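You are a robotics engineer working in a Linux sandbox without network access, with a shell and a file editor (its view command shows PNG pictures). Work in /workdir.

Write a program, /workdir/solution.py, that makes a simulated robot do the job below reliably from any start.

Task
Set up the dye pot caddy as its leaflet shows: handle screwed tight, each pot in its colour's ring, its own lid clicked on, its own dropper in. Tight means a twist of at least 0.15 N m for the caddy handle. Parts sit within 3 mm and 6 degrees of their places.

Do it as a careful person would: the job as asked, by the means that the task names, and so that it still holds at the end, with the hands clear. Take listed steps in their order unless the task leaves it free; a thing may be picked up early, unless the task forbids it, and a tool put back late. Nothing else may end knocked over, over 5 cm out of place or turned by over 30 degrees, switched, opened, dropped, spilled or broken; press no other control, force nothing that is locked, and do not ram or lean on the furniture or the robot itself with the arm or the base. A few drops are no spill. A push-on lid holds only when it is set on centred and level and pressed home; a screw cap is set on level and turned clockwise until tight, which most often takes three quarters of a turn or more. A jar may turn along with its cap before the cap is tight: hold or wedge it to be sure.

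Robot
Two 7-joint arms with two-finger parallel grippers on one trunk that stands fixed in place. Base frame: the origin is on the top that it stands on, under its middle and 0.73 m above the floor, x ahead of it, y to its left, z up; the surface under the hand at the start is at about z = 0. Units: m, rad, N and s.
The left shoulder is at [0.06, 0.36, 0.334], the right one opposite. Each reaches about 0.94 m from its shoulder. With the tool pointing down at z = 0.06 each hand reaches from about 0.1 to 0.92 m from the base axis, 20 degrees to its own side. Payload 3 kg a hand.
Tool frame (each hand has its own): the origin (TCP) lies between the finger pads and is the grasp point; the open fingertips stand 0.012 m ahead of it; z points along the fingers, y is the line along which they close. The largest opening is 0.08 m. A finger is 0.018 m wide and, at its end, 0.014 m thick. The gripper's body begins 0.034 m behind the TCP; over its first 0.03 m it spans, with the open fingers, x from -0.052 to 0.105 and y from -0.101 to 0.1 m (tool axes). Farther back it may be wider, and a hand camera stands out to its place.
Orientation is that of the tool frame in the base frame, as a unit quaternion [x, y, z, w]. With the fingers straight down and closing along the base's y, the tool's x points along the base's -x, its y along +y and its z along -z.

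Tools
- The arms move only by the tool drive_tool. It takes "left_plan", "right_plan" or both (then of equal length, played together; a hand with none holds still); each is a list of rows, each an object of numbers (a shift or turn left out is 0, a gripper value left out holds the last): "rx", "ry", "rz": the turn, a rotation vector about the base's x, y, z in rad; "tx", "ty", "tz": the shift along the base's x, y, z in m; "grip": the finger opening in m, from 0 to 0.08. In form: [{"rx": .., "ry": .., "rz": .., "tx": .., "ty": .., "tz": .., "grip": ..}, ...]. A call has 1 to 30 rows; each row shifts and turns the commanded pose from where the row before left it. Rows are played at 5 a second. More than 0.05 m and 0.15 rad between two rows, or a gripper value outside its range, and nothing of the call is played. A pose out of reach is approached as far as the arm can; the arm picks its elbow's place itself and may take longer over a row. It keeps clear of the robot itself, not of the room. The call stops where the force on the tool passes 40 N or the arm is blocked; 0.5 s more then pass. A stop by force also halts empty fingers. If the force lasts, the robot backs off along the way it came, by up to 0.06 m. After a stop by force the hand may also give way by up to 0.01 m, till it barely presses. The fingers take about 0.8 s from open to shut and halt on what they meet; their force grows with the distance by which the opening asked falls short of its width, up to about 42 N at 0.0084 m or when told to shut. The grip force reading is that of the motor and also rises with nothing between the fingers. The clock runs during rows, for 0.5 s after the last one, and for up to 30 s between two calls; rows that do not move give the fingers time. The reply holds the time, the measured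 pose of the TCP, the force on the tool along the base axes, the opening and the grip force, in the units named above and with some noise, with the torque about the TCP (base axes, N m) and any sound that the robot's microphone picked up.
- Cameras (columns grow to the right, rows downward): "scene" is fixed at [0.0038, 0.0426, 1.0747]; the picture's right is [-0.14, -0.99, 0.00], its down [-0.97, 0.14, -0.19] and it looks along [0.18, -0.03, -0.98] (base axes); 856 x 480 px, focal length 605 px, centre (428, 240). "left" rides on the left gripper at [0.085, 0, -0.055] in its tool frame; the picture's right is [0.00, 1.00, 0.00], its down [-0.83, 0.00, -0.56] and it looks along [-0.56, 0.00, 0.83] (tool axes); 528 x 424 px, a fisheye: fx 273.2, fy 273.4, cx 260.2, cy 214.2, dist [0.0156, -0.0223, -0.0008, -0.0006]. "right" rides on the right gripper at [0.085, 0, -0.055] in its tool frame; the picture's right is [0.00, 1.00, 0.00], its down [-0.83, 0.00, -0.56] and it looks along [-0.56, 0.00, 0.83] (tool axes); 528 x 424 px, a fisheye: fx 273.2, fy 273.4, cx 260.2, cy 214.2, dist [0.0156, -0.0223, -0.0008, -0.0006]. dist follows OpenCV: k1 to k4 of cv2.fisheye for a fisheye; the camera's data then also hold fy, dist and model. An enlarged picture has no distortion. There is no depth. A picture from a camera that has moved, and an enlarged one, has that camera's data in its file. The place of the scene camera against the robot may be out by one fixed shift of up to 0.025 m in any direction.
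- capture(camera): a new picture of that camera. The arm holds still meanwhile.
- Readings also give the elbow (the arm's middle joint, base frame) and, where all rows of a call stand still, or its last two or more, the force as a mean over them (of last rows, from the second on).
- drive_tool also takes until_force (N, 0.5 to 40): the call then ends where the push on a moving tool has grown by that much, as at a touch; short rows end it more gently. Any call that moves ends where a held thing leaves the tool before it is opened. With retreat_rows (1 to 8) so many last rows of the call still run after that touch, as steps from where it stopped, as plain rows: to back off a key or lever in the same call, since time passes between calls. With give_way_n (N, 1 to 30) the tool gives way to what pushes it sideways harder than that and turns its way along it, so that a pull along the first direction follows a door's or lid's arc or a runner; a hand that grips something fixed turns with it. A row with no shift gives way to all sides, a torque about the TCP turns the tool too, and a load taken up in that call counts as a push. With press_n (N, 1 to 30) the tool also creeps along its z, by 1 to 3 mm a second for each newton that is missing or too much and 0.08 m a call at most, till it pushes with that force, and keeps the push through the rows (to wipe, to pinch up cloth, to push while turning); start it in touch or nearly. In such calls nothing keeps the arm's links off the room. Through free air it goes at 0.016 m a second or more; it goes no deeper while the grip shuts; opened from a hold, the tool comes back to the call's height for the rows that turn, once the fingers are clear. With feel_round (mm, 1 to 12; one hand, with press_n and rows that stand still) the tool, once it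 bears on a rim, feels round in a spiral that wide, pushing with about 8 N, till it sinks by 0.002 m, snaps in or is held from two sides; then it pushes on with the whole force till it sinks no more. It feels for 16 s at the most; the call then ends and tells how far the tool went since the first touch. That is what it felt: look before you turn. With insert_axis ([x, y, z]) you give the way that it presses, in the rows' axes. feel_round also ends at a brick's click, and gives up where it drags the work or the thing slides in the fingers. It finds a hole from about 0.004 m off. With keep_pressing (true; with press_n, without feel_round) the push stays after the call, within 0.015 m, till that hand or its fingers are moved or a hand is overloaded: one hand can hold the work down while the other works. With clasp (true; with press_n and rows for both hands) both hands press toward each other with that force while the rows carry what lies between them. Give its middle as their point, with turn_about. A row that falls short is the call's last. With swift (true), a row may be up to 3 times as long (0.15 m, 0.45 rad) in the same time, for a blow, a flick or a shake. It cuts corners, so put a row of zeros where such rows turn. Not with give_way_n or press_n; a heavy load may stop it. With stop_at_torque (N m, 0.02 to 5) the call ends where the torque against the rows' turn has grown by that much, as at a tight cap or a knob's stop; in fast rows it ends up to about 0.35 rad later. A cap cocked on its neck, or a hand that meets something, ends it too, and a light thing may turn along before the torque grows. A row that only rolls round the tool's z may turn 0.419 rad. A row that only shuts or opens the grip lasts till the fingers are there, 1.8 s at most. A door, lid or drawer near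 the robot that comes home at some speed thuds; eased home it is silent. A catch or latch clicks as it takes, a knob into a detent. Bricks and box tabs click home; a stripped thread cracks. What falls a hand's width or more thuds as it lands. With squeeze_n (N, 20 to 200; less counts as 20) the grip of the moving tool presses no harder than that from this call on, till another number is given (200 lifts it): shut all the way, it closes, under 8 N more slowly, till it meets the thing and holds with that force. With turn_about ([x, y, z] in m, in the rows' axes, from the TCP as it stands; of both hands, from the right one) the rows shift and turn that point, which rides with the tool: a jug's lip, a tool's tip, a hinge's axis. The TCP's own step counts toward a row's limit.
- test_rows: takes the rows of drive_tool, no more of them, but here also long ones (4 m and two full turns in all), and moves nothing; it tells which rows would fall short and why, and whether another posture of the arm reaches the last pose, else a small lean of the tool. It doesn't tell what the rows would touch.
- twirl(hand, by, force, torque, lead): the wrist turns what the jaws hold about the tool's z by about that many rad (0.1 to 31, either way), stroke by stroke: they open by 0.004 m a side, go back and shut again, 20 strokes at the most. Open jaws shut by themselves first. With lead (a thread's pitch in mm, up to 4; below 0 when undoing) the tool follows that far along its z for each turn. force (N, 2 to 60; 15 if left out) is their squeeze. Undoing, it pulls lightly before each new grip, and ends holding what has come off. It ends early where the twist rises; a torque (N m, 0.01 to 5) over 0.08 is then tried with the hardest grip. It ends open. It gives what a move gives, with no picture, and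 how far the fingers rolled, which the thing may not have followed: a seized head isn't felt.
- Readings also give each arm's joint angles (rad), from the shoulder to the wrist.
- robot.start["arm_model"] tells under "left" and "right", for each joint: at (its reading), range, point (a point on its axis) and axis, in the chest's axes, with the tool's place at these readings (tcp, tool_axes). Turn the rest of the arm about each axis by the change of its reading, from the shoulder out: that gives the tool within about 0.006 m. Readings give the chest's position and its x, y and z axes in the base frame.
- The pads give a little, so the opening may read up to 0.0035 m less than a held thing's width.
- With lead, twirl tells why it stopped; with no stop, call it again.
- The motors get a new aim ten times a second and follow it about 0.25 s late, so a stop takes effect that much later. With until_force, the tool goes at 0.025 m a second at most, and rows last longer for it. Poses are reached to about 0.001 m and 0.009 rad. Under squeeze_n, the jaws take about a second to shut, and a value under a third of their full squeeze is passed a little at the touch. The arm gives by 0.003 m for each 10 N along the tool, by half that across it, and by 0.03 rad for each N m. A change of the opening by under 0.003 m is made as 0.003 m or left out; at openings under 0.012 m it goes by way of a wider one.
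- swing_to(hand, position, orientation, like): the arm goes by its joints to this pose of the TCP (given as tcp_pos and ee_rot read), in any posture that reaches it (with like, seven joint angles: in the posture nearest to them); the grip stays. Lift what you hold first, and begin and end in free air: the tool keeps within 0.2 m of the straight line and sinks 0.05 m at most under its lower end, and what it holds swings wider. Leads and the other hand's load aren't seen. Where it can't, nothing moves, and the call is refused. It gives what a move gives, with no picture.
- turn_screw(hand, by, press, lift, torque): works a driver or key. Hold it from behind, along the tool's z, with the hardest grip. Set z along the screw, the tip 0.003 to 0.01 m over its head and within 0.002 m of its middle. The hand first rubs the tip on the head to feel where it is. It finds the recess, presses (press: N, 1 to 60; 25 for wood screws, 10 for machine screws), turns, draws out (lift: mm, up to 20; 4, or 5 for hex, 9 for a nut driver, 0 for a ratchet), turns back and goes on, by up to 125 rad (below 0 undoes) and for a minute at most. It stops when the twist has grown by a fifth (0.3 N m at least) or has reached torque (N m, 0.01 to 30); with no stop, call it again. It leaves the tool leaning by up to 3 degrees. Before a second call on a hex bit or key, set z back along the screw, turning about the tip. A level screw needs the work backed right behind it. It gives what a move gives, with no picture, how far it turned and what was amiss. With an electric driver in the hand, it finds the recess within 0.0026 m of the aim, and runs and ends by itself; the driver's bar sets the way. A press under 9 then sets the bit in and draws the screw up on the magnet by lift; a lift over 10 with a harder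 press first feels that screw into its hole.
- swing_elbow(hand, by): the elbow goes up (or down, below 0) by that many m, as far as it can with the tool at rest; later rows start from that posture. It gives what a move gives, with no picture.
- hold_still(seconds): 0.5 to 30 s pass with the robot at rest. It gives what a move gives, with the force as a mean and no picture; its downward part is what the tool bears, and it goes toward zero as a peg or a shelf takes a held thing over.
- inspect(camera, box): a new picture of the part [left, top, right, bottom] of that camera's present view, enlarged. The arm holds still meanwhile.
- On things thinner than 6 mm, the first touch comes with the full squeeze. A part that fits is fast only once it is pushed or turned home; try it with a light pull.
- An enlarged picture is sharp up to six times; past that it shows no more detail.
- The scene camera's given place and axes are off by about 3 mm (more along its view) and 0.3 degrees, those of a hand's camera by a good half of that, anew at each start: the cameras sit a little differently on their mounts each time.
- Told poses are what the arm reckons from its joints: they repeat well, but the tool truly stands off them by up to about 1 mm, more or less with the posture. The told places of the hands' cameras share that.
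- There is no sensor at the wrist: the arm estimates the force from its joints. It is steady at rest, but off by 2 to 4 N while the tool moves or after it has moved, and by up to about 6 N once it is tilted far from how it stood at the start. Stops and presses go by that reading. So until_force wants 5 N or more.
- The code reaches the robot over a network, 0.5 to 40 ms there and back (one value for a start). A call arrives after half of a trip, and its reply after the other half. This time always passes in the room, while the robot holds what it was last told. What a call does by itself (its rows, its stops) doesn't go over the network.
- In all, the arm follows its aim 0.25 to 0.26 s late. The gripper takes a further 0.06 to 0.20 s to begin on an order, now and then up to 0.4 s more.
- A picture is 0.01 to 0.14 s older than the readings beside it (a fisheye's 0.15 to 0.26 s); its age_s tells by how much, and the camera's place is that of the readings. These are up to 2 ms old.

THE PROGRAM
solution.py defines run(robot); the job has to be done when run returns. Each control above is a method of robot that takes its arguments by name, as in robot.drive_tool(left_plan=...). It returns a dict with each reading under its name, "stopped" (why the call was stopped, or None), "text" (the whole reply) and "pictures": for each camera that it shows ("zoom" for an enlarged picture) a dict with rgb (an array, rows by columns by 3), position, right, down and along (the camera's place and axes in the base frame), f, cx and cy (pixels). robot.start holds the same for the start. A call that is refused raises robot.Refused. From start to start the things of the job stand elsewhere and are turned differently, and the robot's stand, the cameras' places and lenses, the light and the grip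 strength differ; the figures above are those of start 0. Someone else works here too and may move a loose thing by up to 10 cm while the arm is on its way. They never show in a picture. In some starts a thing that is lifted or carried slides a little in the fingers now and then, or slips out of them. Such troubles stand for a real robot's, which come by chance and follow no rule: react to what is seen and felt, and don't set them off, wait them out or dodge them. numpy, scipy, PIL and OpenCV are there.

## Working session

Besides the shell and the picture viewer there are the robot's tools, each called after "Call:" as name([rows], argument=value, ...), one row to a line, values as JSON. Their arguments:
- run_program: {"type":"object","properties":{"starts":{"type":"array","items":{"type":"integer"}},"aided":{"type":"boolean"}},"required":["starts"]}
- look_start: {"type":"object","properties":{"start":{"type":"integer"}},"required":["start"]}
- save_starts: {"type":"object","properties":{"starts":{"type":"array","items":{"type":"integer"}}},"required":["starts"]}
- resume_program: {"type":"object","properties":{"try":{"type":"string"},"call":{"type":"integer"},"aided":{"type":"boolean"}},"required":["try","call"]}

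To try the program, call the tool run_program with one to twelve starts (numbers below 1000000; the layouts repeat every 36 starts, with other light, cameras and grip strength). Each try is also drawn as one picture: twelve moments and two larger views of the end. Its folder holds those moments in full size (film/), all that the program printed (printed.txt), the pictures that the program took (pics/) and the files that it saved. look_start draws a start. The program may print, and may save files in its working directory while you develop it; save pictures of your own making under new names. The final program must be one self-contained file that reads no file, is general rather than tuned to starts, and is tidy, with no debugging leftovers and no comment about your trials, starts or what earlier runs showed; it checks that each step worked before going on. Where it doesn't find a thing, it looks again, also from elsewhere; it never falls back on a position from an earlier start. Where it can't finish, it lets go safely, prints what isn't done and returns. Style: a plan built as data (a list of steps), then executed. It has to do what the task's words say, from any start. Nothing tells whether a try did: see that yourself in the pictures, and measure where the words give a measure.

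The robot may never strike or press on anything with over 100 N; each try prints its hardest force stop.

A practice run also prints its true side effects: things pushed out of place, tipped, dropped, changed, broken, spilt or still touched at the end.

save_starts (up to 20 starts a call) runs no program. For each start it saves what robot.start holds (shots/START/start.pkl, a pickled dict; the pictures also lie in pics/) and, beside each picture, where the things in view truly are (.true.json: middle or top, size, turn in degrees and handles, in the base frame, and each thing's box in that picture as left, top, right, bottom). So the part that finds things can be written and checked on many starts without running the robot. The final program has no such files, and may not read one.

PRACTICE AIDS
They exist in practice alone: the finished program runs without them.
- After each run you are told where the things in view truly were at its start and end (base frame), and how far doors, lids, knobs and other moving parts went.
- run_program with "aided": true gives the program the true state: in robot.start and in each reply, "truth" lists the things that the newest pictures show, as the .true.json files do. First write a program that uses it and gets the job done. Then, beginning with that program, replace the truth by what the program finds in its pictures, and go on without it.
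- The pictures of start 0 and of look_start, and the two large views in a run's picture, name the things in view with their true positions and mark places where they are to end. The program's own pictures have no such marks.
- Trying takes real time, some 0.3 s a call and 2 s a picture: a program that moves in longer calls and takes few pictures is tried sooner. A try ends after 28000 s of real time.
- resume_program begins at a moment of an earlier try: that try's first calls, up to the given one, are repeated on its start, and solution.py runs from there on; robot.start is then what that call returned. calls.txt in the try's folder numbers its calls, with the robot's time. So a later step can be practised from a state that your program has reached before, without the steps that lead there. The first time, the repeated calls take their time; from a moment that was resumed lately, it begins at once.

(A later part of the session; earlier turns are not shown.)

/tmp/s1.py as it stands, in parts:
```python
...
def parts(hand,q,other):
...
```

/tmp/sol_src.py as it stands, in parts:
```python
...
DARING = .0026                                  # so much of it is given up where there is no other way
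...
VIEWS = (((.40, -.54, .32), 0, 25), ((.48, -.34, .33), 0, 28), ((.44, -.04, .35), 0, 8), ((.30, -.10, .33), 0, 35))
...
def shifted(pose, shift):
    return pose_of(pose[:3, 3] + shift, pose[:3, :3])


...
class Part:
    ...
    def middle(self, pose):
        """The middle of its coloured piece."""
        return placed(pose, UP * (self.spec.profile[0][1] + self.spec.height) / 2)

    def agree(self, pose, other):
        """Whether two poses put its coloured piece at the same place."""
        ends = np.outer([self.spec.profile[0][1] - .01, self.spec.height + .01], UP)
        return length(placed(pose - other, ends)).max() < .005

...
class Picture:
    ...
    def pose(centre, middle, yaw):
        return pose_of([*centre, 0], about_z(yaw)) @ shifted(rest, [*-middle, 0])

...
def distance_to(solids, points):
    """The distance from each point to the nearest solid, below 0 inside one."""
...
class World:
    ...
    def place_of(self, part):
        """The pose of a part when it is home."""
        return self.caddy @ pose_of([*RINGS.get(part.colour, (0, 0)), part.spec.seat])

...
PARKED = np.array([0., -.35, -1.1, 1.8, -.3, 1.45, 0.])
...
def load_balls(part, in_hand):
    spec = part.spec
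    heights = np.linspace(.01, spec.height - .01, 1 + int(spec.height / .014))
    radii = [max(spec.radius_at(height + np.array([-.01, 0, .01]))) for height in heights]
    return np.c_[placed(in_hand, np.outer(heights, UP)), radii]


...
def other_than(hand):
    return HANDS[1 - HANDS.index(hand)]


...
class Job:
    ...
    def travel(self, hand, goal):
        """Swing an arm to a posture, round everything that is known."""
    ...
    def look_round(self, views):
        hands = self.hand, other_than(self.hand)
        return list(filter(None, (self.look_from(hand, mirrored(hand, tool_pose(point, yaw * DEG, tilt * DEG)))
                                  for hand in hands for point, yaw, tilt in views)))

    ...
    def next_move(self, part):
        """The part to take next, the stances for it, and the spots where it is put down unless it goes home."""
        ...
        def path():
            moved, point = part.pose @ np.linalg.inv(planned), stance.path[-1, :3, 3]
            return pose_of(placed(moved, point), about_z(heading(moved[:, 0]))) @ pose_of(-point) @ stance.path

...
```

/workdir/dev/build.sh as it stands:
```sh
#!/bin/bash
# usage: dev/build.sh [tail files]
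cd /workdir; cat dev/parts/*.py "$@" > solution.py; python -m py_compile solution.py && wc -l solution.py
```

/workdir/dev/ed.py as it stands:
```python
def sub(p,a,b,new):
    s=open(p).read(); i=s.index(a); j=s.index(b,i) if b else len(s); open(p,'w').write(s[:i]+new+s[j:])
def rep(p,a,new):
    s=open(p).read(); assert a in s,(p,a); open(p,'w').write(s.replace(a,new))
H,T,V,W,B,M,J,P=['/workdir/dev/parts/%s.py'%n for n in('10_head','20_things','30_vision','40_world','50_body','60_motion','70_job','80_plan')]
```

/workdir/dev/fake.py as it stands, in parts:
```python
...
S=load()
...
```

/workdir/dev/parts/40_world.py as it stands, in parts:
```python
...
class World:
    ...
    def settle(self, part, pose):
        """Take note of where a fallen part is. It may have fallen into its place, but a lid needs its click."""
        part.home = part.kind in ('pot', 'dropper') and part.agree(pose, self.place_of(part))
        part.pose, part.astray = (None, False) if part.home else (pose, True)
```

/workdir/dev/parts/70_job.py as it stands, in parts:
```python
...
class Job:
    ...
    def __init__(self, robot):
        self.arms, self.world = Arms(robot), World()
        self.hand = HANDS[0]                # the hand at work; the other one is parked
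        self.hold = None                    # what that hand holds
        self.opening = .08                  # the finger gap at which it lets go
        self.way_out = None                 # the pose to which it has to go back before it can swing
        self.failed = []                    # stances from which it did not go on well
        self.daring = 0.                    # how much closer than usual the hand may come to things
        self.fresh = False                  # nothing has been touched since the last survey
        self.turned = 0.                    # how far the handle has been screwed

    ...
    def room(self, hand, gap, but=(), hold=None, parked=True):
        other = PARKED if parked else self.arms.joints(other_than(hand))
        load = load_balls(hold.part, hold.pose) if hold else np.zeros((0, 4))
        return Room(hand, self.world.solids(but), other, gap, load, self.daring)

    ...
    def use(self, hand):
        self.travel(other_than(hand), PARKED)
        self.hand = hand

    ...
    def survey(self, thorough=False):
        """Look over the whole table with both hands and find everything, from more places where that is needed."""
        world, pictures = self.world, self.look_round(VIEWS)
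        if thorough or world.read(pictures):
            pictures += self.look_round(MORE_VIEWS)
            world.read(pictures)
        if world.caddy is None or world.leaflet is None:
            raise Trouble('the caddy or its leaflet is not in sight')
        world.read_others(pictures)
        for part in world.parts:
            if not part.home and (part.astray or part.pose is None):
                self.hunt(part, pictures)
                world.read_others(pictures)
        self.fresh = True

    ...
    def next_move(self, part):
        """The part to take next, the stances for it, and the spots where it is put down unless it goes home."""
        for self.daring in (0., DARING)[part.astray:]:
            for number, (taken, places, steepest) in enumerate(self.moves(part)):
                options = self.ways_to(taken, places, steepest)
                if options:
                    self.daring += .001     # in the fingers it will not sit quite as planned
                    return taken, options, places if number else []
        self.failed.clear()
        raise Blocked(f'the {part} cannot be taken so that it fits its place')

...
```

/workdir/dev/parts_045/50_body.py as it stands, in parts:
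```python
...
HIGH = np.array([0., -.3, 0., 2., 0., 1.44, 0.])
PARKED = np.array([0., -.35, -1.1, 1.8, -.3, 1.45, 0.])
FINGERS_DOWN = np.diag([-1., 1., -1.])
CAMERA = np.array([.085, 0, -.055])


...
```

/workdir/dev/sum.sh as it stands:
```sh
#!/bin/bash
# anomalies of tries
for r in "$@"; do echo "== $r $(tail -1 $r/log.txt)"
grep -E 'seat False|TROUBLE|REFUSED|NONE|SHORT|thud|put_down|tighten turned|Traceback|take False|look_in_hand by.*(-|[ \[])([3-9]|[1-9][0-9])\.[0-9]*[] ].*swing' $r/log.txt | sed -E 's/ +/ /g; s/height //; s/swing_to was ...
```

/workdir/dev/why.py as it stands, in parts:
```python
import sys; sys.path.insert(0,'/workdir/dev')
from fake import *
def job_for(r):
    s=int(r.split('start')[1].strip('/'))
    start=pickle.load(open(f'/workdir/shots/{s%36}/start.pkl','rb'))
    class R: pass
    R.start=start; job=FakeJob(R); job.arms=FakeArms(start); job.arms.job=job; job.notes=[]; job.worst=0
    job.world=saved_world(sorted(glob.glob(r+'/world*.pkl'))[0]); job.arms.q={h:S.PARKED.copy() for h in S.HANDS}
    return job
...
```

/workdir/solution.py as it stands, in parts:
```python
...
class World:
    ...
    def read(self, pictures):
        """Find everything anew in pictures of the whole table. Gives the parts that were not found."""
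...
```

```bash
cd /workdir && python - <<'EOF'
import sys; sys.path.insert(0,'/workdir/dev')
from ed import *
rep(B,'''PARKED = np.array([0., -.35, -1.1, 1.8, -.3, 1.45, 0.])
''','''PARKED = np.array([0., -.35, -1.1, 1.8, -.3, 1.45, 0.])
# Parked so, an arm turns the narrow side of its shoulder to the other hand, which can then work by its base.
MAKING_WAY = np.array([[.8, -.3, -1.9, 1.5, -.3, 1.5, 0.], [1.5, -.2, -2.5, 1.45, -.1, 1.5, 0.]])
''')
rep(J,'''        self.hold = None                    # what that hand holds
''','''        self.parking = PARKED               # in this posture
        self.hold = None                    # what the hand at work holds
''')
rep(J,"other = PARKED if parked else","other = self.parking if parked else")
rep(J,"self.travel(other_than(hand), PARKED)","self.travel(other_than(hand), self.parking)")
rep(J,"        for self.daring in (0., DARING)[part.astray:]:\n","        for self.parking, self.daring in itertools.product([PARKED, *MAKING_WAY], (0., DARING)[part.astray:]):\n")
rep(J,'''        world, pictures = self.world, self.look_round(VIEWS)
''','''        self.parking = PARKED
        world, pictures = self.world, self.look_round(VIEWS)
''')
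EOF
cat > dev/mc2.py <<'EOF'
# how many parts that were moved by up to 10 cm can still be taken
import sys; sys.path.insert(0,'/workdir/dev')
from why import *
RUNS={}
for r in sorted(glob.glob('runs/04[123]_start*')):
    if glob.glob(r+'/world*.pkl'): RUNS[int(r.split('start')[1])%36]=r
def setup(k):
    rng=np.random.default_rng(k); R=RUNS[sorted(RUNS)[k%len(RUNS)]]
    job=job_for(R); W=job.world
    idx=int(rng.integers(0,9)); part=W.parts[idx]
    for p in W.parts[:idx]: p.home,p.pose=True,None
    solids=W.solids([part])
    for _ in range(200):
        a=rng.uniform(0,2*np.pi); pose=S.shifted(part.pose,rng.uniform(.05,.1)*np.array([np.cos(a),np.sin(a),0]))
        b=S.load_balls(part,pose)
        if (S.distance_to(solids,b[:,:3])-b[:,3]).min()>.015 and pose[0,3]>.03: part.pose=pose; break
    return job,part,R
if __name__=='__main__':
    for k in range(int(sys.argv[1]),int(sys.argv[2])):
        job,part,R=setup(k); t=time.time()
        try:
            taken,o,spots=job.next_move(part); r='ok' if taken is part else 'other'
            tag=f'{r} park {job.parking[0]} daring {job.daring:.4f} spots {len(spots)}'
        except S.Blocked: tag='FAIL'
        print(k,R[-3:],part,part.middle(part.pose)[:2].round(3),tag,'t %.0f'%(time.time()-t),flush=True)
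EOF
export OMP_NUM_THREADS=1 OPENBLAS_NUM_THREADS=1; (timeout 560 python dev/mc2.py 0 500 > /tmp/m1.txt & timeout 560 python dev/mc2.py 500 1000 > /tmp/m2.txt; wait); cat /tmp/m1.txt /tmp/m2.txt | wc -l; cat /tmp/m1.txt /tmp/m2.txt | grep -v "park 0.0"; cat /tmp/m1.txt /tmp/m2.txt | sed 's/.*\] //; s/ t .*//' | sort | uniq -c
```

```text
277
    246 ok park 0.0 daring 0.0010 spots 0
     30 ok park 0.0 daring 0.0010 spots 4
      1 other park 0.0 daring 0.0010 spots 4
```

```bash
cd /workdir && dev/build.sh dev/tail.py && python -c "import ast;ast.parse(open('solution.py').read())" && cat > dev/mc3.py <<'EOF'
# moved parts that end close to the robot
from mc2 import *
n=0
for k in range(int(sys.argv[1]),int(sys.argv[2])):
    job,part,R=setup(k); t=time.time()
    if part.middle(part.pose)[0]>.19: continue
    try:
        taken,o,spots=job.next_move(part); r='ok' if taken is part else 'other'
        tag=f'{r} park {job.parking[0]} daring {job.daring:.4f} spots {len(spots)}'
    except S.Blocked: tag='FAIL'
    print(k,R[-3:],part,part.middle(part.pose)[:2].round(3),tag,'t %.0f'%(time.time()-t),flush=True)
EOF
export OMP_NUM_THREADS=1 OPENBLAS_NUM_THREADS=1; nohup timeout 900 python dev/mc3.py 1000 9000 > /tmp/m3.txt 2>&1 &
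```

```text
2085 solution.py
```

Call:
run_program(starts=[415,419])

```text
start 415: the program ran to its end; ended at 697 s after 498 calls; force stops 0; side effects: none; picture: runs/046_start415/film.png
truly, at the start (base frame, m): pot caddy middle [0.243, -0.09, 0.019], turned -85.0 degrees; dye pot middle [0.44, -0.395, 0.029], turned -18.0 degrees; dropper middle [0.402, 0.01, 0.058], turned -93.0 degrees; dye pot middle [0.294, 0.119, 0.029], turned -155.0 degrees; dropper middle [0.406, 0.104, 0.058], turned -93.0 degrees; dye pot middle [0.43, -0.303, 0.029], turned 8.0 degrees; dropper middle [0.4, -0.039, 0.058], turned -93.0 degrees; dye pot middle [0.072, 0.132, 0.029], turned 58.0 degrees; dropper middle [0.404, 0.059, 0.058], turned -93.0 degrees; caddy handle middle [0.434, -0.207, 0.02], turned 174.0 degrees; pot lid middle [0.233, -0.267, 0.011], turned 41.0 degrees; pot lid middle [0.279, -0.448, 0.011], turned 116.0 degrees; pot lid middle [0.172, 0.169, 0.011], turned 144.0 degrees; pot lid middle [0.178, -0.419, 0.011], turned -34.0 degrees; dye pot caddy leaflet middle [0.624, -0.11, 0.133], turned -90.0 degrees; dropper block middle [0.402, 0.034, 0.02], turned -93.0 degrees
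truly, at the end (base frame, m): pot caddy middle [0.241, -0.09, 0.019], turned -84.0 degrees; dye pot middle [0.29, -0.03, 0.037], turned -64.0 degrees; dropper middle [0.29, -0.031, 0.072], turned -147.0 degrees; dye pot middle [0.302, -0.138, 0.037], turned -172.0 degrees; dropper middle [0.302, -0.137, 0.072], turned 115.0 degrees; dye pot middle [0.18, -0.042, 0.037], turned 179.0 degrees; dropper middle [0.18, -0.042, 0.072], turned -124.0 degrees; dye pot middle [0.192, -0.151, 0.037], turned -116.0 degrees; dropper middle [0.192, -0.151, 0.072], turned -57.0 degrees; caddy handle middle [0.241, -0.09, 0.091], turned -32.0 degrees; pot lid middle [0.29, -0.03, 0.068], turned 11.0 degrees; pot lid middle [0.302, -0.138, 0.068], turned 39.0 degrees; pot lid middle [0.18, -0.042, 0.068], turned 129.0 degrees; pot lid middle [0.192, -0.151, 0.068], turned -149.0 degrees
The caddy is set up.

start 419: the program ran to its end; ended at 605 s after 441 calls; force stops 0; side effects: none; picture: runs/046_start419/film.png
truly, at the start (base frame, m): pot caddy middle [0.347, -0.038, 0.019], turned -112.0 degrees; dye pot middle [0.61, -0.293, 0.029], turned 48.0 degrees; dropper middle [0.465, 0.252, 0.058], turned -91.0 degrees; dye pot middle [0.353, 0.168, 0.029], turned -104.0 degrees; dropper middle [0.466, 0.346, 0.058], turned -91.0 degrees; dye pot middle [0.158, -0.112, 0.029], turned -164.0 degrees; dropper middle [0.464, 0.203, 0.058], turned -91.0 degrees; dye pot middle [0.241, 0.183, 0.029], turned 145.0 degrees; dropper middle [0.466, 0.301, 0.058], turned -91.0 degrees; caddy handle middle [0.279, -0.253, 0.02], turned -96.0 degrees; pot lid middle [0.374, 0.265, 0.011], turned 125.0 degrees; pot lid middle [0.36, -0.355, 0.011], turned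 168.0 degrees; pot lid middle [0.286, 0.361, 0.011], turned 16.0 degrees; pot lid middle [0.451, -0.286, 0.011], turned -163.0 degrees; dye pot caddy leaflet middle [0.613, 0.008, 0.133], turned -89.0 degrees; dropper block middle [0.464, 0.276, 0.02], turned -91.0 degrees
truly, at the end (base frame, m): pot caddy middle [0.347, -0.038, 0.019], turned -110.0 degrees; dye pot middle [0.418, -0.004, 0.037], turned 157.0 degrees; dropper middle [0.418, -0.004, 0.072], turned -133.0 degrees; dye pot middle [0.38, -0.109, 0.037], turned -95.0 degrees; dropper middle [0.381, -0.109, 0.072], turned -118.0 degrees; dye pot middle [0.315, 0.032, 0.037], turned -102.0 degrees; dropper middle [0.315, 0.032, 0.072], turned -66.0 degrees; dye pot middle [0.277, -0.072, 0.037], turned -136.0 degrees; dropper middle [0.277, -0.072, 0.072], turned 175.0 degrees; caddy handle middle [0.347, -0.038, 0.091], turned 27.0 degrees; pot lid middle [0.418, -0.004, 0.068], turned -96.0 degrees; pot lid middle [0.38, -0.109, 0.068], turned 134.0 degrees; pot lid middle [0.315, 0.032, 0.068], turned 160.0 degrees; pot lid middle [0.277, -0.072, 0.068], turned 88.0 degrees
The caddy is set up.
```

```bash
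cd /workdir && W=140 dev/sum.sh runs/046*; cat runs/046_start41[59]/printed.txt | head -30; cat /tmp/m3.txt | wc -l; grep -v "park 0.0" /tmp/m3.txt; sed 's/.*\] //; s/ t .*//' /tmp/m3.txt | sort | uniq -c
```

```text
== runs/046_start415  498  696.7 END cpu 90
46 put_down [0.38 0.2494 0. ] lean 0|139 tighten turned 19.1 |225 put_down [ 0.38 -0.2906 0. ] lean 0|354 put_down [ 0.38 -0.2906 0. ] lean 0|
== runs/046_start419  441  604.6 END cpu 69
41 put_down [ 0.28 -0.2339 0. ] lean 0|128 tighten turned 19.1 |
The caddy is set up.
The caddy is set up.
317
1855 379 blue lid [ 0.172 -0.498] FAIL t 30
2207 371 yellow lid [ 0.161 -0.501] FAIL t 14
      2 FAIL
    284 ok park 0.0 daring 0.0010 spots 0
     29 ok park 0.0 daring 0.0010 spots 4
      2 other park 0.0 daring 0.0010 spots 4
```

```bash
cd /workdir && pkill -f mc3.py; sed -n 84,97p runs/045_start419/calls.txt | cut -c1-160; echo; cat dev/mkresume.py; grep -n "" runs/045_start415/calls.txt | sed -n 468,492p | cut -c1-140
```

```text
84 116.7 s inspect
85 118.2 s drive_tool
86 119.2 s drive_tool
87 120.7 s hold_still
88 122.2 s drive_tool
89 123.6 s drive_tool
90 124.7 s drive_tool
91 127.8 s swing_to
92 128.8 s hold_still
93 128.8 s capture
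94 131.1 s swing_to
95 132.2 s hold_still
96 132.2 s capture
97 133.8 s swing_to

# usage: mkresume.py worldfile part_index hand [only]  -> dev/tail_resume.py
import sys,pickle,base64,glob,os
d=pickle.load(open(sys.argv[1],'rb')); d['first']=pickle.load(open(sorted(glob.glob(os.path.dirname(sys.argv[1])+'/world*.pkl'))[0],'rb'))['others']
open('/workdir/dev/tail_resume.py','w').write(f'''
import base64 as _b64
_plan_for = plan_for
def plan_for(job):
    d = _pk.loads(_b64.b64decode({base64.b64encode(pickle.dumps(d))!r})); W = job.world; _S['job'] = job
    for p, (pose, home) in zip(W.parts, d['parts']): p.pose, p.home = pose, home
    W.caddy, W.leaflet, W.block, W.others, W.strangers = d['caddy'], d['leaflet'], d['block'], d['others'], d['first']
    part = W.parts[{sys.argv[2]}]; part.pose, part.astray, part.home = None, True, False; job.hand = '{sys.argv[3]}'
    plan = _plan_for(job); plan[0].action = lambda: job.recover(False)
    plan[1].done = plan[2].done = W.handle.home
    return [s for s in plan if s.stage < 3 or str(part) in s.words] if {len(sys.argv) > 4} else plan
''')
468:468 698.0 s swing_to
469:469 699.0 s hold_still
470:470 699.0 s capture
471:471 701.3 s swing_to
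472:472 702.3 s hold_still
473:473 702.3 s capture
474:474 705.8 s swing_to
475:475 706.9 s hold_still
476:476 706.9 s capture
477:477 709.4 s swing_to
478:478 710.4 s hold_still
479:479 710.4 s capture
480:480 712.1 s swing_to
481:481 713.1 s hold_still
482:482 713.1 s capture
483:483 716.4 s swing_to
484:484 719.0 s swing_to
485:485 721.5 s swing_to
486:486 722.5 s hold_still
487:487 722.5 s capture
488:488 726.1 s swing_to
489:489 727.1 s hold_still
490:490 727.1 s capture
491:491 730.4 s swing_to
492:492 731.4 s hold_still
```

```bash
cd /workdir && cat dev/build.sh; ls runs/046_start419/*.pkl; python dev/mkresume.py $(ls runs/046_start419/world*.pkl | head -1) 0 left only && dev/build.sh dev/tail.py dev/tail_resume.py && tail -c 400 solution.py
```

```text
#!/bin/bash
# usage: dev/build.sh [tail files]
cd /workdir; cat dev/parts/*.py "$@" > solution.py; python -m py_compile solution.py && wc -l solution.py
runs/046_start419/pics.pkl
runs/046_start419/world031.pkl
runs/046_start419/world078.pkl
runs/046_start419/world128.pkl
runs/046_start419/world155.pkl
runs/046_start419/world180.pkl
runs/046_start419/world210.pkl
runs/046_start419/world236.pkl
runs/046_start419/world263.pkl
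runs/046_start419/world285.pkl
runs/046_start419/world311.pkl
runs/046_start419/world335.pkl
runs/046_start419/world361.pkl
runs/046_start419/world389.pkl
runs/046_start419/world414.pkl
2096 solution.py
et, W.block, W.others, W.strangers = d['caddy'], d['leaflet'], d['block'], d['others'], d['first']
    part = W.parts[0]; part.pose, part.astray, part.home = None, True, False; job.hand = 'left'
    plan = _plan_for(job); plan[0].action = lambda: job.recover(False)
    plan[1].done = plan[2].done = W.handle.home
    return [s for s in plan if s.stage < 3 or str(part) in s.words] if True else plan
```

Call:
resume_program(try="045_start419", call=90)

```text
start 419: the program ran to its end; ended at 584 s after 270 calls; force stops 0; side effects: none; picture: runs/047_start419/film.png
truly, at the start (base frame, m): pot caddy middle [0.347, -0.038, 0.019], turned -112.0 degrees; dye pot middle [0.61, -0.293, 0.029], turned 48.0 degrees; dropper middle [0.465, 0.252, 0.058], turned -91.0 degrees; dye pot middle [0.353, 0.168, 0.029], turned -104.0 degrees; dropper middle [0.466, 0.346, 0.058], turned -91.0 degrees; dye pot middle [0.158, -0.112, 0.029], turned -164.0 degrees; dropper middle [0.464, 0.203, 0.058], turned -91.0 degrees; dye pot middle [0.241, 0.183, 0.029], turned 145.0 degrees; dropper middle [0.466, 0.301, 0.058], turned -91.0 degrees; caddy handle middle [0.279, -0.253, 0.02], turned -96.0 degrees; pot lid middle [0.374, 0.265, 0.011], turned 125.0 degrees; pot lid middle [0.36, -0.355, 0.011], turned 168.0 degrees; pot lid middle [0.286, 0.361, 0.011], turned 16.0 degrees; pot lid middle [0.451, -0.286, 0.011], turned -163.0 degrees; dye pot caddy leaflet middle [0.613, 0.008, 0.133], turned -89.0 degrees; dropper block middle [0.464,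 0.276, 0.02], turned -91.0 degrees
truly, at the end (base frame, m): pot caddy middle [0.346, -0.037, 0.019], turned -111.0 degrees; dye pot middle [0.61, -0.293, 0.029], turned 48.0 degrees; dropper middle [0.465, 0.252, 0.058], turned -91.0 degrees; dye pot middle [0.353, 0.168, 0.029], turned -104.0 degrees; dropper middle [0.466, 0.346, 0.058], turned -91.0 degrees; dye pot middle [0.158, -0.112, 0.029], turned -164.0 degrees; dropper middle [0.464, 0.203, 0.058], turned -91.0 degrees; dye pot middle [0.241, 0.183, 0.029], turned 145.0 degrees; dropper middle [0.466, 0.301, 0.058], turned -91.0 degrees; caddy handle middle [0.346, -0.037, 0.091], turned 29.0 degrees; pot lid middle [0.374, 0.265, 0.011], turned 125.0 degrees; pot lid middle [0.36, -0.355, 0.011], turned 168.0 degrees; pot lid middle [0.286, 0.361, 0.011], turned 16.0 degrees; pot lid middle [0.451, -0.286, 0.011], turned -163.0 degrees
stand the handle on its stud: the handle slipped out of the fingers
The caddy is set up.
```

```bash
cd /workdir && W=400 dev/sum.sh runs/047*; cut -c1-170 runs/047_start419/log.txt | grep -v "capture\|hold_still" | sed -n 1,140p
```

```text
== runs/047_start419  270  583.6 END cpu 86
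63 glide TROUBLE the handle slipped out of the fingers|155 put_down [ 0.213 -0.2334 0.022 ] lean 92|179 put_down [ 0.28 -0.2334 0. ] lean 0|267 tighten turned 19.1 |
   0  124.7 recover !!!!!!
   1  127.8     swing l dq 0.01  -> p [0.401  0.5395 0.3204] F [-0.  1. -1.] gap 0.0795   
   4  130.4     swing l dq 0.07  -> p [0.4812 0.3388 0.3297] F [-1.  2. -2.] gap 0.0795   
   7  133.8     swing l dq 0.03  -> p [0.4398 0.0394 0.3498] F [-0.  1. -2.] gap 0.0795   
  10  136.1     swing l dq 0.02  -> p [0.3    0.0999 0.33  ] F [ 1.  0. -2.] gap 0.0795   
  13  138.6     swing l dq 0.03  -> p [0.3875 0.3244 0.3332] F [-1. -1. -2.] gap 0.0795   
  14  141.2     swing l dq 0.04  -> p [0.2086 0.8694 0.4964] F [-1.  2.  1.] gap 0.0795   
  15  142.5     drive r [0 0 0 0 0 0]  -> p [ 0.2082 -0.8686  0.4965] F [-1.  1. -0.] gap 0.0792   
  16  145.5     swing r dq 0.01  -> p [ 0.3998 -0.5403  0.3202] F [-1.  2. -2.] gap 0.0792   
  19  148.2     swing r dq 0.02  -> p [ 0.4798 -0.3394  0.3299] F [0. 1. 0.] gap 0.0792   
  22  150.9     swing r dq 0.08  -> p [ 0.4395 -0.0405  0.3498] F [0. 1. 0.] gap 0.0792   
  25  153.2     swing r dq 0.03  -> p [ 0.2995 -0.1006  0.3302] F [ 1.  2. -2.] gap 0.0792   
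  28  162.8     swing r dq 0.01  -> p [ 0.2994 -0.0802  0.29  ] F [ 0.  1. -0.] gap 0.0792   
  31  167.3     swing r dq 0.03  -> p [ 0.3598 -0.2407  0.2906] F [-0.  2. -1.] gap 0.0792   
  34  170.9     swing r dq 0.00  -> p [ 0.36   -0.4009  0.29  ] F [ 1. -0. -1.] gap 0.0792   
  37  173.6     swing r dq 0.01  -> p [ 0.2398 -0.6201  0.3003] F [ 1.  2. -0.] gap 0.0792   
  40  177.9     swing r dq 0.04  -> p [ 0.208  -0.8699  0.4969] F [0. 0. 0.] gap 0.0792   
  41  180.5     swing l dq 0.04  -> p [0.5252 0.3529 0.4791] F [ 0.  0. -0.] gap 0.0795   
  42  183.0     swing l dq 0.01  -> p [0.301  0.0804 0.2906] F [0. 1. 0.] gap 0.0795   
  45  187.5     swing l dq 0.03  -> p [0.3602 0.2405 0.2908] F [ 0. -1.  1.] gap 0.0795   
  48  191.8     swing l dq 0.01  -> p [0.3602 0.3994 0.2897] F [ 1.  1. -0.] gap 0.0795   
  51  194.7     swing l dq 0.00  -> p [0.2397 0.6199 0.3001] F [ 0. -1.  1.] gap 0.0795   
  53  195.7 hunt handle astray 
  53  195.7 survey wH:[ 0.347 -0.039] rP:[ 0.611 -0.292] yP:[0.352 0.168] gP:[ 0.156 -0.114] bP:[0.24  0.183] rL:[0.374 0.265] yL:[ 0.36  -0.356] gL:[0.286 0.36 ] bL:[ 0.
  53  195.7 fit_part ========== handle
  53  195.7 take handle 272 options
  54  218.7     drive l [0 0 0 0 0 0]  -> p [0.24   0.6198 0.3   ] F [ 0. -1.  1.] gap 0.0484   
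  55  219.7     swing l dq 0.01  -> p [0.2838 0.6016 0.316 ] F [-2.  1. -0.] gap 0.0484   
  56  222.3     swing l dq 0.06  -> p [ 0.3469 -0.0389  0.2268] F [1. 0. 1.] gap 0.0484   
  57  222.3     test_rows l  
  57  222.3 take_stance left yaw -119 tilt 0 roll 0 cost 0.08 q [ 0.73 -0.02  0.21  2.39  0.01  0.77 -1.13] 
  58  223.9     drive l [ 0.0006  0.     -0.0354 -0.0007 -0.0027  0.0001]  -> p [ 0.3484 -0.0389  0.1921] F [-1.  0.  1.] gap 0.0484   
  59  225.2     drive l [-0.0009  0.     -0.0007  0.      0.      0.0001]  -> p [ 0.347  -0.0394  0.1912] F [0. 0. 1.] gap 0.0484   
  60  228.3     drive l [ 0.0005  0.0005 -0.0438  0.      0.      0.0001] {'until_force': 9} -> p [ 0.3472 -0.039   0.1475] F [-0.  1.  2.] gap 0.0484   
  61  229.9     drive l [0 0 0 0 0 0] {'squeeze_n': 200} -> p [ 0.3473 -0.0391  0.1475] F [-1.  1.  2.] gap 0.0347   
  63  232.6     drive l [0.0002 0.0002 0.0799 0.     0.     0.0001]  -> p [ 0.3473 -0.0387  0.2272] F [ 1.  0. -1.] gap 0.005 STOP: stopped in row 4 (left hand): the held
  63  232.6 glide TROUBLE the handle slipped out of the fingers
  63  232.6 recover !!!!!!
  64  234.1     drive l [0 0 0 0 0 0]  -> p [ 0.3472 -0.0387  0.2272] F [ 1.  0. -1.] gap 0.0483   
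  65  235.5     drive l [0 0 0 0 0 0]  -> p [ 0.3472 -0.0387  0.2272] F [ 1.  0. -1.] gap 0.0799   
  66  237.8     swing l dq 0.02  -> p [0.4001 0.5405 0.32  ] F [ 0. -1. -2.] gap 0.0799   
  69  240.4     swing l dq 0.05  -> p [0.4806 0.3395 0.3302] F [ 0.  3. -2.] gap 0.0799   
  72  243.1     swing l dq 0.06  -> p [0.4397 0.0398 0.3499] F [ 1.  3. -1.] gap 0.0799   
  75  245.4     swing l dq 0.05  -> p [0.2999 0.0998 0.3306] F [ 1.  1. -2.] gap 0.0799   
  78  248.7     swing l dq 0.04  -> p [0.3872 0.3237 0.3333] F [-0. -1. -3.] gap 0.0799   
  79  251.3     swing l dq 0.04  -> p [0.2088 0.8695 0.497 ] F [-1.  0. -0.] gap 0.0799   
  80  253.5     swing r dq 0.01  -> p [ 0.3998 -0.5403  0.3198] F [ 1. -0. -0.] gap 0.0792   
  83  256.1     swing r dq 0.03  -> p [ 0.4802 -0.3396  0.3305] F [-1.  1. -1.] gap 0.0792   
  86  258.9     swing r dq 0.07  -> p [ 0.4394 -0.0402  0.3501] F [ 0.  1. -1.] gap 0.0792   
  89  261.9     swing r dq 0.04  -> p [ 0.3006 -0.0998  0.3298] F [ 0.  2. -0.] gap 0.0792   
  92  272.4     swing r dq 0.00  -> p [ 0.3001 -0.0798  0.29  ] F [0. 0. 0.] gap 0.0792   
  95  276.9     swing r dq 0.03  -> p [ 0.3597 -0.2394  0.2903] F [0. 1. 1.] gap 0.0792   
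  98  280.4     swing r dq 0.00  -> p [ 0.3604 -0.3999  0.2901] F [-0.  1.  0.] gap 0.0792   
 101  283.2     swing r dq 0.00  -> p [ 0.2405 -0.62    0.3002] F [ 0.  1. -0.] gap 0.0792   
 104  287.4     swing r dq 0.04  -> p [ 0.2084 -0.8693  0.4972] F [-0.  1.  0.] gap 0.0792   
 105  290.1     swing l dq 0.04  -> p [0.5259 0.3517 0.4792] F [ 1.  1. -0.] gap 0.0799   
 106  291.8     swing l dq 0.01  -> p [0.2996 0.08   0.2899] F [2. 2. 0.] gap 0.0799   
 109  297.1     swing l dq 0.03  -> p [0.3597 0.2404 0.2898] F [0. 0. 1.] gap 0.0799   
 112  300.7     swing l dq 0.00  -> p [0.3599 0.4    0.2899] F [ 1. -0.  0.] gap 0.0799   
 115  303.4     swing l dq 0.00  -> p [0.2394 0.6199 0.2999] F [ 1. -0. -0.] gap 0.0799   
 118  327.3     swing l dq 0.01  -> p [0.3825 0.5363 0.2873] F [-1.  2.  1.] gap 0.0799   
 119  330.5     swing l dq 0.00  -> p [ 0.4004 -0.0641  0.2196] F [0. 1. 0.] gap 0.0799   
 120  330.5     inspect l {'box': [178, 119, 343, 284]} 
 121  334.3     swing l dq 0.02  -> p [ 0.4107 -0.1611  0.2434] F [-1.  0.  0.] gap 0.0799   
 122  337.9     swing l dq 0.02  -> p [ 0.4696 -0.1336  0.2201] F [-0.  1. -0.] gap 0.0799   
 123  337.9     inspect l {'box': [177, 119, 342, 284]} 
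 124  339.8     swing l dq 0.02  -> p [ 0.4881 -0.1481  0.255 ] F [ 0.  1. -1.] gap 0.0799   
 125  341.1     swing l dq 0.01  -> p [ 0.5399 -0.0628  0.22  ] F [-0. -0.  0.] gap 0.0799   
 126  341.1     inspect l {'box': [177, 119, 342, 284]} 
 127  343.9     swing l dq 0.08  -> p [0.47   0.0062 0.2201] F [ 1. -0. -0.] gap 0.0799   
 128  343.9     inspect l {'box': [177, 118, 342, 283]} 
 128  343.9 trace handle [ 0.47  -0.064  0.025] 4 w 1.04 lean 102 [ 0.469 -0.061  0.029]  
 129  349.2     swing l dq 0.07  -> p [ 0.2762 -0.0383  0.2201] F [ 1.  1. -0.] gap 0.0799   
 130  349.2     inspect l {'box': [157, 136, 365, 344]} 
 131  353.0     swing l dq 0.06  -> p [ 0.3013 -0.128   0.2469] F [-0.  2.  0.] gap 0.0799   
 132  356.6     swing l dq 0.01  -> p [ 0.3462 -0.1082  0.2196] F [ 0.  1. -0.] gap 0.0799   
 133  356.6     inspect l {'box': [157, 136, 365, 345]} 
 134  358.7     swing l dq 0.02  -> p [ 0.3774 -0.1207  0.2574] F [-1.  1.  0.] gap 0.0799   
 135  360.0     swing l dq 0.05  -> p [ 0.4161 -0.0379  0.2204] F [-0.  0. -0.] gap 0.0799   
 136  360.0     inspect l {'box': [156, 136, 364, 344]} 
 137  362.9     swing l dq 0.04  -> p [0.3457 0.0326 0.2202] F [ 0. -1. -1.] gap 0.0799   
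 138  362.9     inspect l {'box': [156, 136, 364, 344]} 
 138  362.9 trace handle [ 0.346 -0.038  0.095] 4 w 0.10 lean 77 [ 0.428 -0.036  0.043]  
 139  367.6     swing l dq 0.00  -> p [0.2939 0.1717 0.2199] F [ 0. -1.  0.] gap 0.0799   
 140  367.6     inspect l {'box': [178, 120, 343, 286]} 
 141  370.2     swing l dq 0.03  -> p [0.3646 0.1019 0.2198] F [-2.  2.  1.] gap 0.0799   
 142  370.2     inspect l {'box': [177, 118, 343, 284]} 
 143  377.1     swing l dq 0.01  -> p [0.4341 0.1721 0.2206] F [ 0. -1.  1.] gap 0.0799   
 144  377.1     inspect l {'box': [176, 119, 342, 284]} 
 145  379.9     swing l dq 0.01  -> p [0.3636 0.242  0.2198] F [ 1. -0.  0.] gap 0.0799   
 146  379.9     inspect l {'box': [177, 119, 343, 284]} 
 146  379.9 trace handle [0.364 0.172 0.027] 4 w 0.00 lean 0 [ 0.346 -0.038  0.095]  
 146  379.9 hunt handle astray cpu 10.5
 146  379.9 survey wH:[ 0.469 -0.061]L rP:[ 0.612 -0.292] yP:[0.352 0.168] gP:[ 0.156 -0.113] bP:[0.24  0.183] rL:[0.374 0.265] yL:[ 0.36  -0.356] gL:[0.286 0.36 ] bL:[ 0
 146  379.9 fit_part ========== handle
 146  379.9 take handle 72 options
 147  391.5     drive l [0 0 0 0 0 0]  -> p [0.3637 0.2419 0.2199] F [ 1. -0.  0.] gap 0.054   
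 148  394.8     swing l dq 0.02  -> p [ 0.4775 -0.0708  0.1086] F [0. 1. 1.] gap 0.054   
 149  394.8     test_rows l  
 149  394.8 take_stance left yaw -10 tilt 0 roll 0 cost 3.68 q [ 0.77  0.48  0.03  2.03 -0.02  0.63  0.65] 
 150  396.3     drive l [-0.0001  0.0001 -0.0356 -0.0062 -0.0015  0.0006]  -> p [ 0.477  -0.0702  0.0739] F [-1.  0.  1.] gap 0.054   
 151  397.6     drive l [ 0.0004 -0.0005 -0.0009  0.0062  0.0015  0.0006]  -> p [ 0.478  -0.0707  0.0729] F [-2.  0.  1.] gap 0.054   
 152  400.7     drive l [-0.0006 -0.     -0.0439  0.0062  0.0015  0.0006] {'until_force': 9} -> p [ 0.4765 -0.0712  0.0283] F [1. 0. 2.] gap 0.054   
 153  402.1     drive l [0 0 0 0 0 0] {'squeeze_n': 200} -> p [ 0.4766 -0.0714  0.0288] F [ 0. -0.  2.] gap 0.0207   
 154  403.8     drive l [ 0.0008  0.0007  0.0802 -0.002   0.0002  0.0006]  -> p [ 0.4769 -0.0706  0.1083] F [-1. -0. -1.] gap 0.0207   
 155  403.8     inspect l {'box': [89, 49, 435, 395]} 
 155  403.8 look_in_hand by [0. 0. 0.] swing 0.0 lean 105.6   score 0.34 0.19 0.07 0.00 0.00 0.00 0.00 0.35 0.35 0.16 0.00 0.13 0.00 0.10 0.09 0.19 0.09 0.12 0.00 0.18 0.
 155  403.8 take True 
 155  403.8 put_down [ 0.213  -0.2334  0.022 ] lean 92
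 156  405.8     swing l dq 0.02  -> p [ 0.3613 -0.234   0.1947] F [ 1.  1. -0.] gap 0.0207   
 157  405.8     test_rows l  
 157  405.8 take_stance left yaw 0 tilt -14 roll -3 cost 0.33 q [ 1.22  0.45 -0.1   1.86 -0.24  0.71  1.31] 
 160  406.8     inspect l {'box': [85, 39, 439, 394]} 
 160  406.8 look_in_hand by [ 2.9  0.2 -2.7] swing 1.3 lean 90.9   score 0.77 0.52 0.43 0.17 0.16 0.15 0.15 0.64
 161  408.7     drive l [-0.0666  0.0002 -0.0016  0.0001  0.0197  0.002 ]  -> p [ 0.2946 -0.2327  0.1936] F [ 1.  0. -0.] gap 0.0207   
 162  411.0     drive l [ 0.0005 -0.0008 -0.1629 -0.      0.0015 -0.0013]  -> p [ 0.2956 -0.2336  0.0305] F [-1.  0. -1.] gap 0.0207   
 163  412.6     drive l [-0.0005  0.0001 -0.0168 -0.      0.0015 -0.0013] {'until_force': 7} -> p [ 0.2957 -0.2345  0.0199] F [ 0. -1.  2.] gap 0.0207 STOP: stopped in ro
 164  413.9     drive l [0 0 0 0 0 0]  -> p [ 0.2948 -0.2339  0.0201] F [ 0. -1.  2.] gap 0.0538   
 165  415.6     drive l [ 0.0009 -0.0006  0.0798  0.      0.      0.    ]  -> p [ 0.2961 -0.2344  0.0993] F [-1.  0. -0.] gap 0.0538   
 165  415.6 take handle 137 options
 166  422.9     drive l [0 0 0 0 0 0]  -> p [ 0.2961 -0.2344  0.0992] F [-1.  0.  0.] gap 0.0337   
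 167  424.1     swing l dq 0.00  -> p [ 0.2959 -0.234   0.1598] F [-0.  0. -0.] gap 0.0337   
 168  429.6     swing l dq 0.01  -> p [ 0.2929 -0.233   0.0997] F [-0.  1. -0.] gap 0.0337   
 169  429.6     test_rows l  
 169  429.6 take_stance left yaw -180 tilt -25 roll 0 cost 1.24 q [ 0.76  0.73  0.4   1.69  0.15  0.97 -2.14] 
 172  430.6     inspect l {'box': [140, 31, 383, 274]} 
 172  430.6 look_at handle moved 1.0   score 0.86 0.47
 173  432.3     drive l [ 0.0003  0.0007 -0.0363  0.0004  0.0031 -0.0034]  -> p [ 0.293  -0.2325  0.0628] F [ 0.  1. -2.] gap 0.0337   
 174  435.4     drive l [ 0.0003  0.0002 -0.0434 -0.0015  0.0031 -0.0029] {'until_force': 9} -> p [ 0.2932 -0.2327  0.0198] F [0. 0. 0.] gap 0.0337   
 175  435.4     inspect l {'box': [162, 194, 360, 392]} 
 175  435.4 look_at handle moved 1.9   score 0.79
 176  436.8     drive l [ 0.002   0.0003 -0.0003  0.0028 -0.0095 -0.0024]  -> p [ 0.295  -0.2327  0.0198] F [-1.  0. -1.] gap 0.0337   
 177  437.9     drive l [0 0 0 0 0 0] {'squeeze_n': 200} -> p [ 0.295  -0.2327  0.0197] F [-1. -0. -1.] gap 0.0207   
 178  439.6     drive l [-0.0017  0.0004  0.0797 -0.0013  0.0007  0.0073]  -> p [ 0.2936 -0.2322  0.0993] F [-0.  0. -2.] gap 0.0207   
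 179  439.6     inspect l {'box': [142, 151, 383, 393]} 
 179  439.6 look_in_hand by [0. 0. 0.] swing 0.0 lean 92.0   score 0.81 0.80 0.13 0.12 0.08 0.07 0.05 0.69
 179  439.6 take True 
 179  439.6 put_down [ 0.28   -0.2334  0.    ] lean 0
 180  445.2     swing l dq 0.01  -> p [ 0.3399 -0.1987  0.1947] F [-2. -1. -6.] gap 0.0207   
 181  445.2     test_rows l  
```

View /workdir/runs/047_start419/film.png

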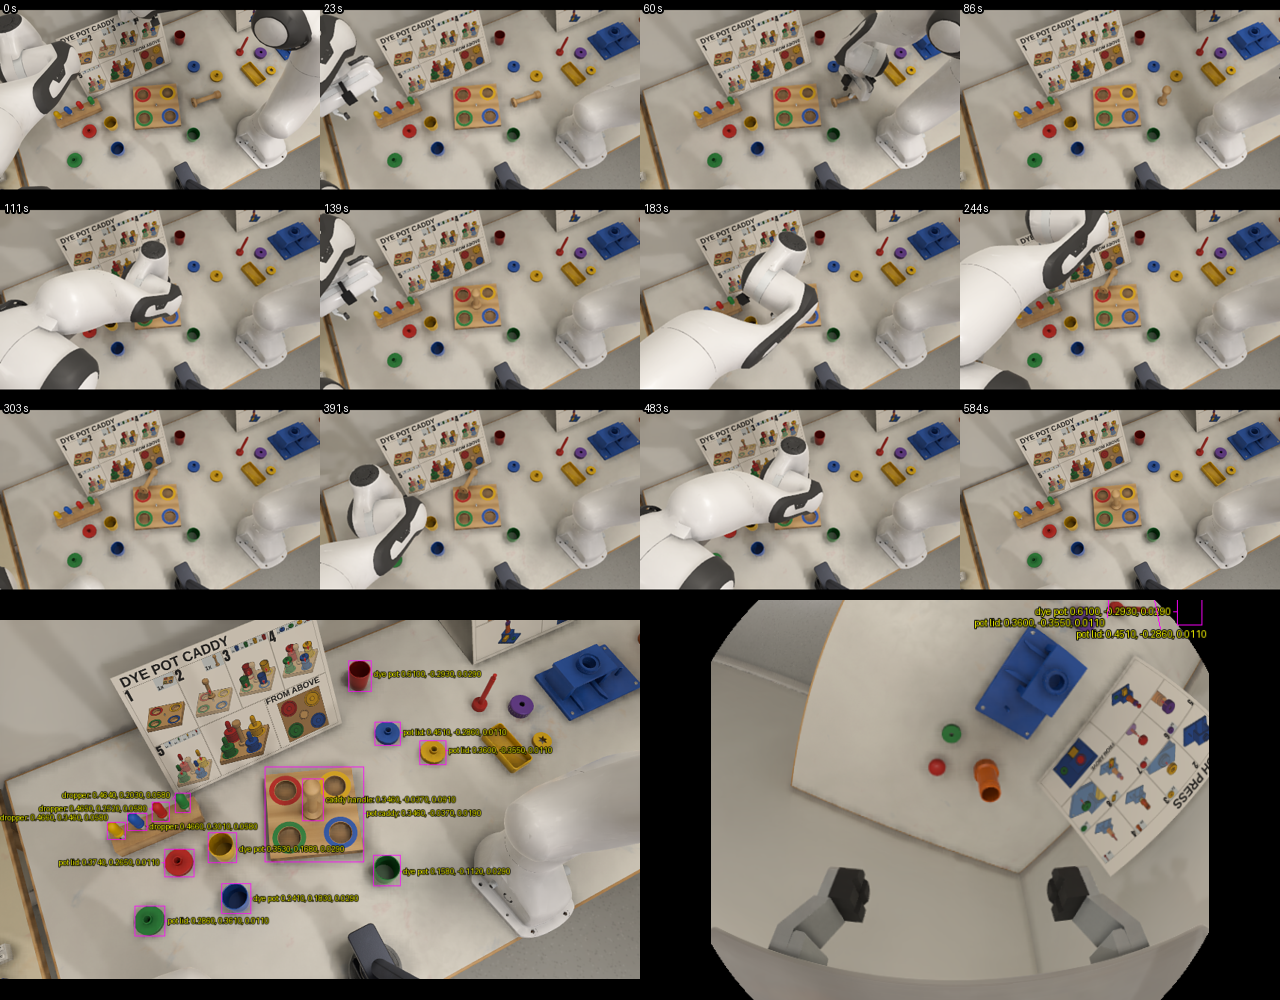

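```bash
cd /workdir && python - <<'EOF'
import sys; sys.path.insert(0,'/workdir/dev')
from ed import *
rep(W,'''        """Take note of where a fallen part is. It may have fallen into its place, but a lid needs its click."""
        part.home = part.kind in ('pot', 'dropper') and part.agree(pose, self.place_of(part))
''','''        """Take note of where a part is. One that fell may have fallen into its place, but a lid needs its click."""
        part.home = part.astray and part.kind != 'lid' and part.agree(pose, self.place_of(part))
''')
EOF
dev/build.sh dev/tail.py dev/tail_resume.py; grep -n "astray" dev/parts/*.py | cut -c1-170
```

```text
2096 solution.py
dev/parts/20_things.py:87:    astray: bool = False        # it may rest in any way, on or against other things
dev/parts/40_world.py:112:        lost = [solid_of(part, self.place_of(part)) for part in self.parts if part.astray and part.pose is None]
dev/parts/40_world.py:256:        part.home = part.astray and part.kind != 'lid' and part.agree(pose, self.place_of(part))
dev/parts/40_world.py:257:        part.pose, part.astray = (None, False) if part.home else (pose, True)
dev/parts/60_motion.py:42:    opening = width + .014 if part.astray or upturned else spec.opening
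dev/parts/60_motion.py:58:        floor = part.astray * max(point[2] - max(width / 2 + .001, .009), 0)    # it may lie on something
dev/parts/60_motion.py:63:                                        (np.outer(SKEWS, UP), 1.3 * width + .028, 2.))[:1 + part.astray]:
dev/parts/70_job.py:98:            part.astray = True
dev/parts/70_job.py:160:            part.astray = part.pose is None
dev/parts/70_job.py:175:            if not part.home and (part.astray or part.pose is None):
dev/parts/70_job.py:258:            part.home, part.astray = False, True
dev/parts/70_job.py:301:        before, found, solids = (part.pose, part.astray), [], self.world.solids([part])
dev/parts/70_job.py:302:        for part.pose, part.astray in zip(poses, itertools.repeat(False)):
dev/parts/70_job.py:309:        part.pose, part.astray = before
dev/parts/70_job.py:353:        for self.parking, self.daring in itertools.product([PARKED, *MAKING_WAY], (0., DARING)[part.astray:]):
dev/parts/70_job.py:392:        astray, part.astray = part.astray, True     # unless the following goes well
dev/parts/70_job.py:393:        if self.reach(part, stance, look=not astray):
dev/parts/70_job.py:398:            self.hold = Hold(part, stance.grasp, pose, [] if astray else [part.pose])
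dev/parts/70_job.py:400:        part.astray = False
dev/parts/70_job.py:444:                    part.pose, part.astray = place, part.kind == 'lid' and lies(place)
dev/parts/70_job.py:466:                if taken.astray:
```

Call:
resume_program(try="045_start419", call=90)

```text
start 419: the program ran to its end; ended at 326 s after 110 calls; force stops 0; side effects: none; picture: runs/048_start419/film.png
truly, at the start (base frame, m): pot caddy middle [0.347, -0.038, 0.019], turned -112.0 degrees; dye pot middle [0.61, -0.293, 0.029], turned 48.0 degrees; dropper middle [0.465, 0.252, 0.058], turned -91.0 degrees; dye pot middle [0.353, 0.168, 0.029], turned -104.0 degrees; dropper middle [0.466, 0.346, 0.058], turned -91.0 degrees; dye pot middle [0.158, -0.112, 0.029], turned -164.0 degrees; dropper middle [0.464, 0.203, 0.058], turned -91.0 degrees; dye pot middle [0.241, 0.183, 0.029], turned 145.0 degrees; dropper middle [0.466, 0.301, 0.058], turned -91.0 degrees; caddy handle middle [0.279, -0.253, 0.02], turned -96.0 degrees; pot lid middle [0.374, 0.265, 0.011], turned 125.0 degrees; pot lid middle [0.36, -0.355, 0.011], turned 168.0 degrees; pot lid middle [0.286, 0.361, 0.011], turned 16.0 degrees; pot lid middle [0.451, -0.286, 0.011], turned -163.0 degrees; dye pot caddy leaflet middle [0.613, 0.008, 0.133], turned -89.0 degrees; dropper block middle [0.464, 0.276, 0.02], turned -91.0 degrees
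truly, at the end (base frame, m): pot caddy middle [0.348, -0.038, 0.019], turned -110.0 degrees; dye pot middle [0.61, -0.293, 0.029], turned 48.0 degrees; dropper middle [0.465, 0.252, 0.058], turned -91.0 degrees; dye pot middle [0.353, 0.168, 0.029], turned -104.0 degrees; dropper middle [0.466, 0.346, 0.058], turned -91.0 degrees; dye pot middle [0.158, -0.112, 0.029], turned -164.0 degrees; dropper middle [0.464, 0.203, 0.058], turned -91.0 degrees; dye pot middle [0.241, 0.183, 0.029], turned 145.0 degrees; dropper middle [0.466, 0.301, 0.058], turned -91.0 degrees; caddy handle middle [0.348, -0.038, 0.091], turned 21.0 degrees; pot lid middle [0.374, 0.265, 0.011], turned 125.0 degrees; pot lid middle [0.36, -0.355, 0.011], turned 168.0 degrees; pot lid middle [0.286, 0.361, 0.011], turned 16.0 degrees; pot lid middle [0.451, -0.286, 0.011], turned -163.0 degrees
The caddy is set up.
```

```bash
cd /workdir && W=200 dev/sum.sh runs/048*; python dev/mkresume.py runs/045_start415/world000.pkl 5 right && sed -i 's/= None, True, False; job.hand/= None, False, False; job.hand/' dev/tail_resume.py && dev/build.sh dev/tail.py dev/tail_resume.py
```

```text
== runs/048_start419  110  325.8 END cpu 31
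107 tighten turned 19.1 |
2096 solution.py
```

Call:
resume_program(try="045_start415", call=482)

```text
start 415: the program ran to its end; ended at 896 s after 156 calls; force stops 0; side effects: none; picture: runs/049_start415/film.png
truly, at the start (base frame, m): pot caddy middle [0.243, -0.09, 0.019], turned -85.0 degrees; dye pot middle [0.44, -0.395, 0.029], turned -18.0 degrees; dropper middle [0.402, 0.01, 0.058], turned -93.0 degrees; dye pot middle [0.294, 0.119, 0.029], turned -155.0 degrees; dropper middle [0.406, 0.104, 0.058], turned -93.0 degrees; dye pot middle [0.43, -0.303, 0.029], turned 8.0 degrees; dropper middle [0.4, -0.039, 0.058], turned -93.0 degrees; dye pot middle [0.072, 0.132, 0.029], turned 58.0 degrees; dropper middle [0.404, 0.059, 0.058], turned -93.0 degrees; caddy handle middle [0.434, -0.207, 0.02], turned 174.0 degrees; pot lid middle [0.233, -0.267, 0.011], turned 41.0 degrees; pot lid middle [0.279, -0.448, 0.011], turned 116.0 degrees; pot lid middle [0.172, 0.169, 0.011], turned 144.0 degrees; pot lid middle [0.178, -0.419, 0.011], turned -34.0 degrees; dye pot caddy leaflet middle [0.624, -0.11, 0.133], turned -90.0 degrees; dropper block middle [0.402, 0.034, 0.02], turned -93.0 degrees
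truly, at the end (base frame, m): pot caddy middle [0.241, -0.09, 0.019], turned -85.0 degrees; dye pot middle [0.29, -0.03, 0.037], turned -66.0 degrees; dropper middle [0.289, -0.031, 0.072], turned -148.0 degrees; dye pot middle [0.301, -0.139, 0.037], turned -170.0 degrees; dropper middle [0.3, -0.139, 0.072], turned 115.0 degrees; dye pot middle [0.18, -0.041, 0.037], turned 179.0 degrees; dropper middle [0.18, -0.041, 0.072], turned -126.0 degrees; dye pot middle [0.191, -0.15, 0.037], turned -123.0 degrees; dropper middle [0.19, -0.151, 0.072], turned -140.0 degrees; caddy handle middle [0.241, -0.09, 0.091], turned -32.0 degrees; pot lid middle [0.29, -0.03, 0.068], turned 42.0 degrees; pot lid middle [0.301, -0.139, 0.068], turned 41.0 degrees; pot lid middle [0.18, -0.041, 0.068], turned 128.0 degrees; pot lid middle [0.191, -0.15, 0.068], turned -163.0 degrees
The caddy is set up.
```

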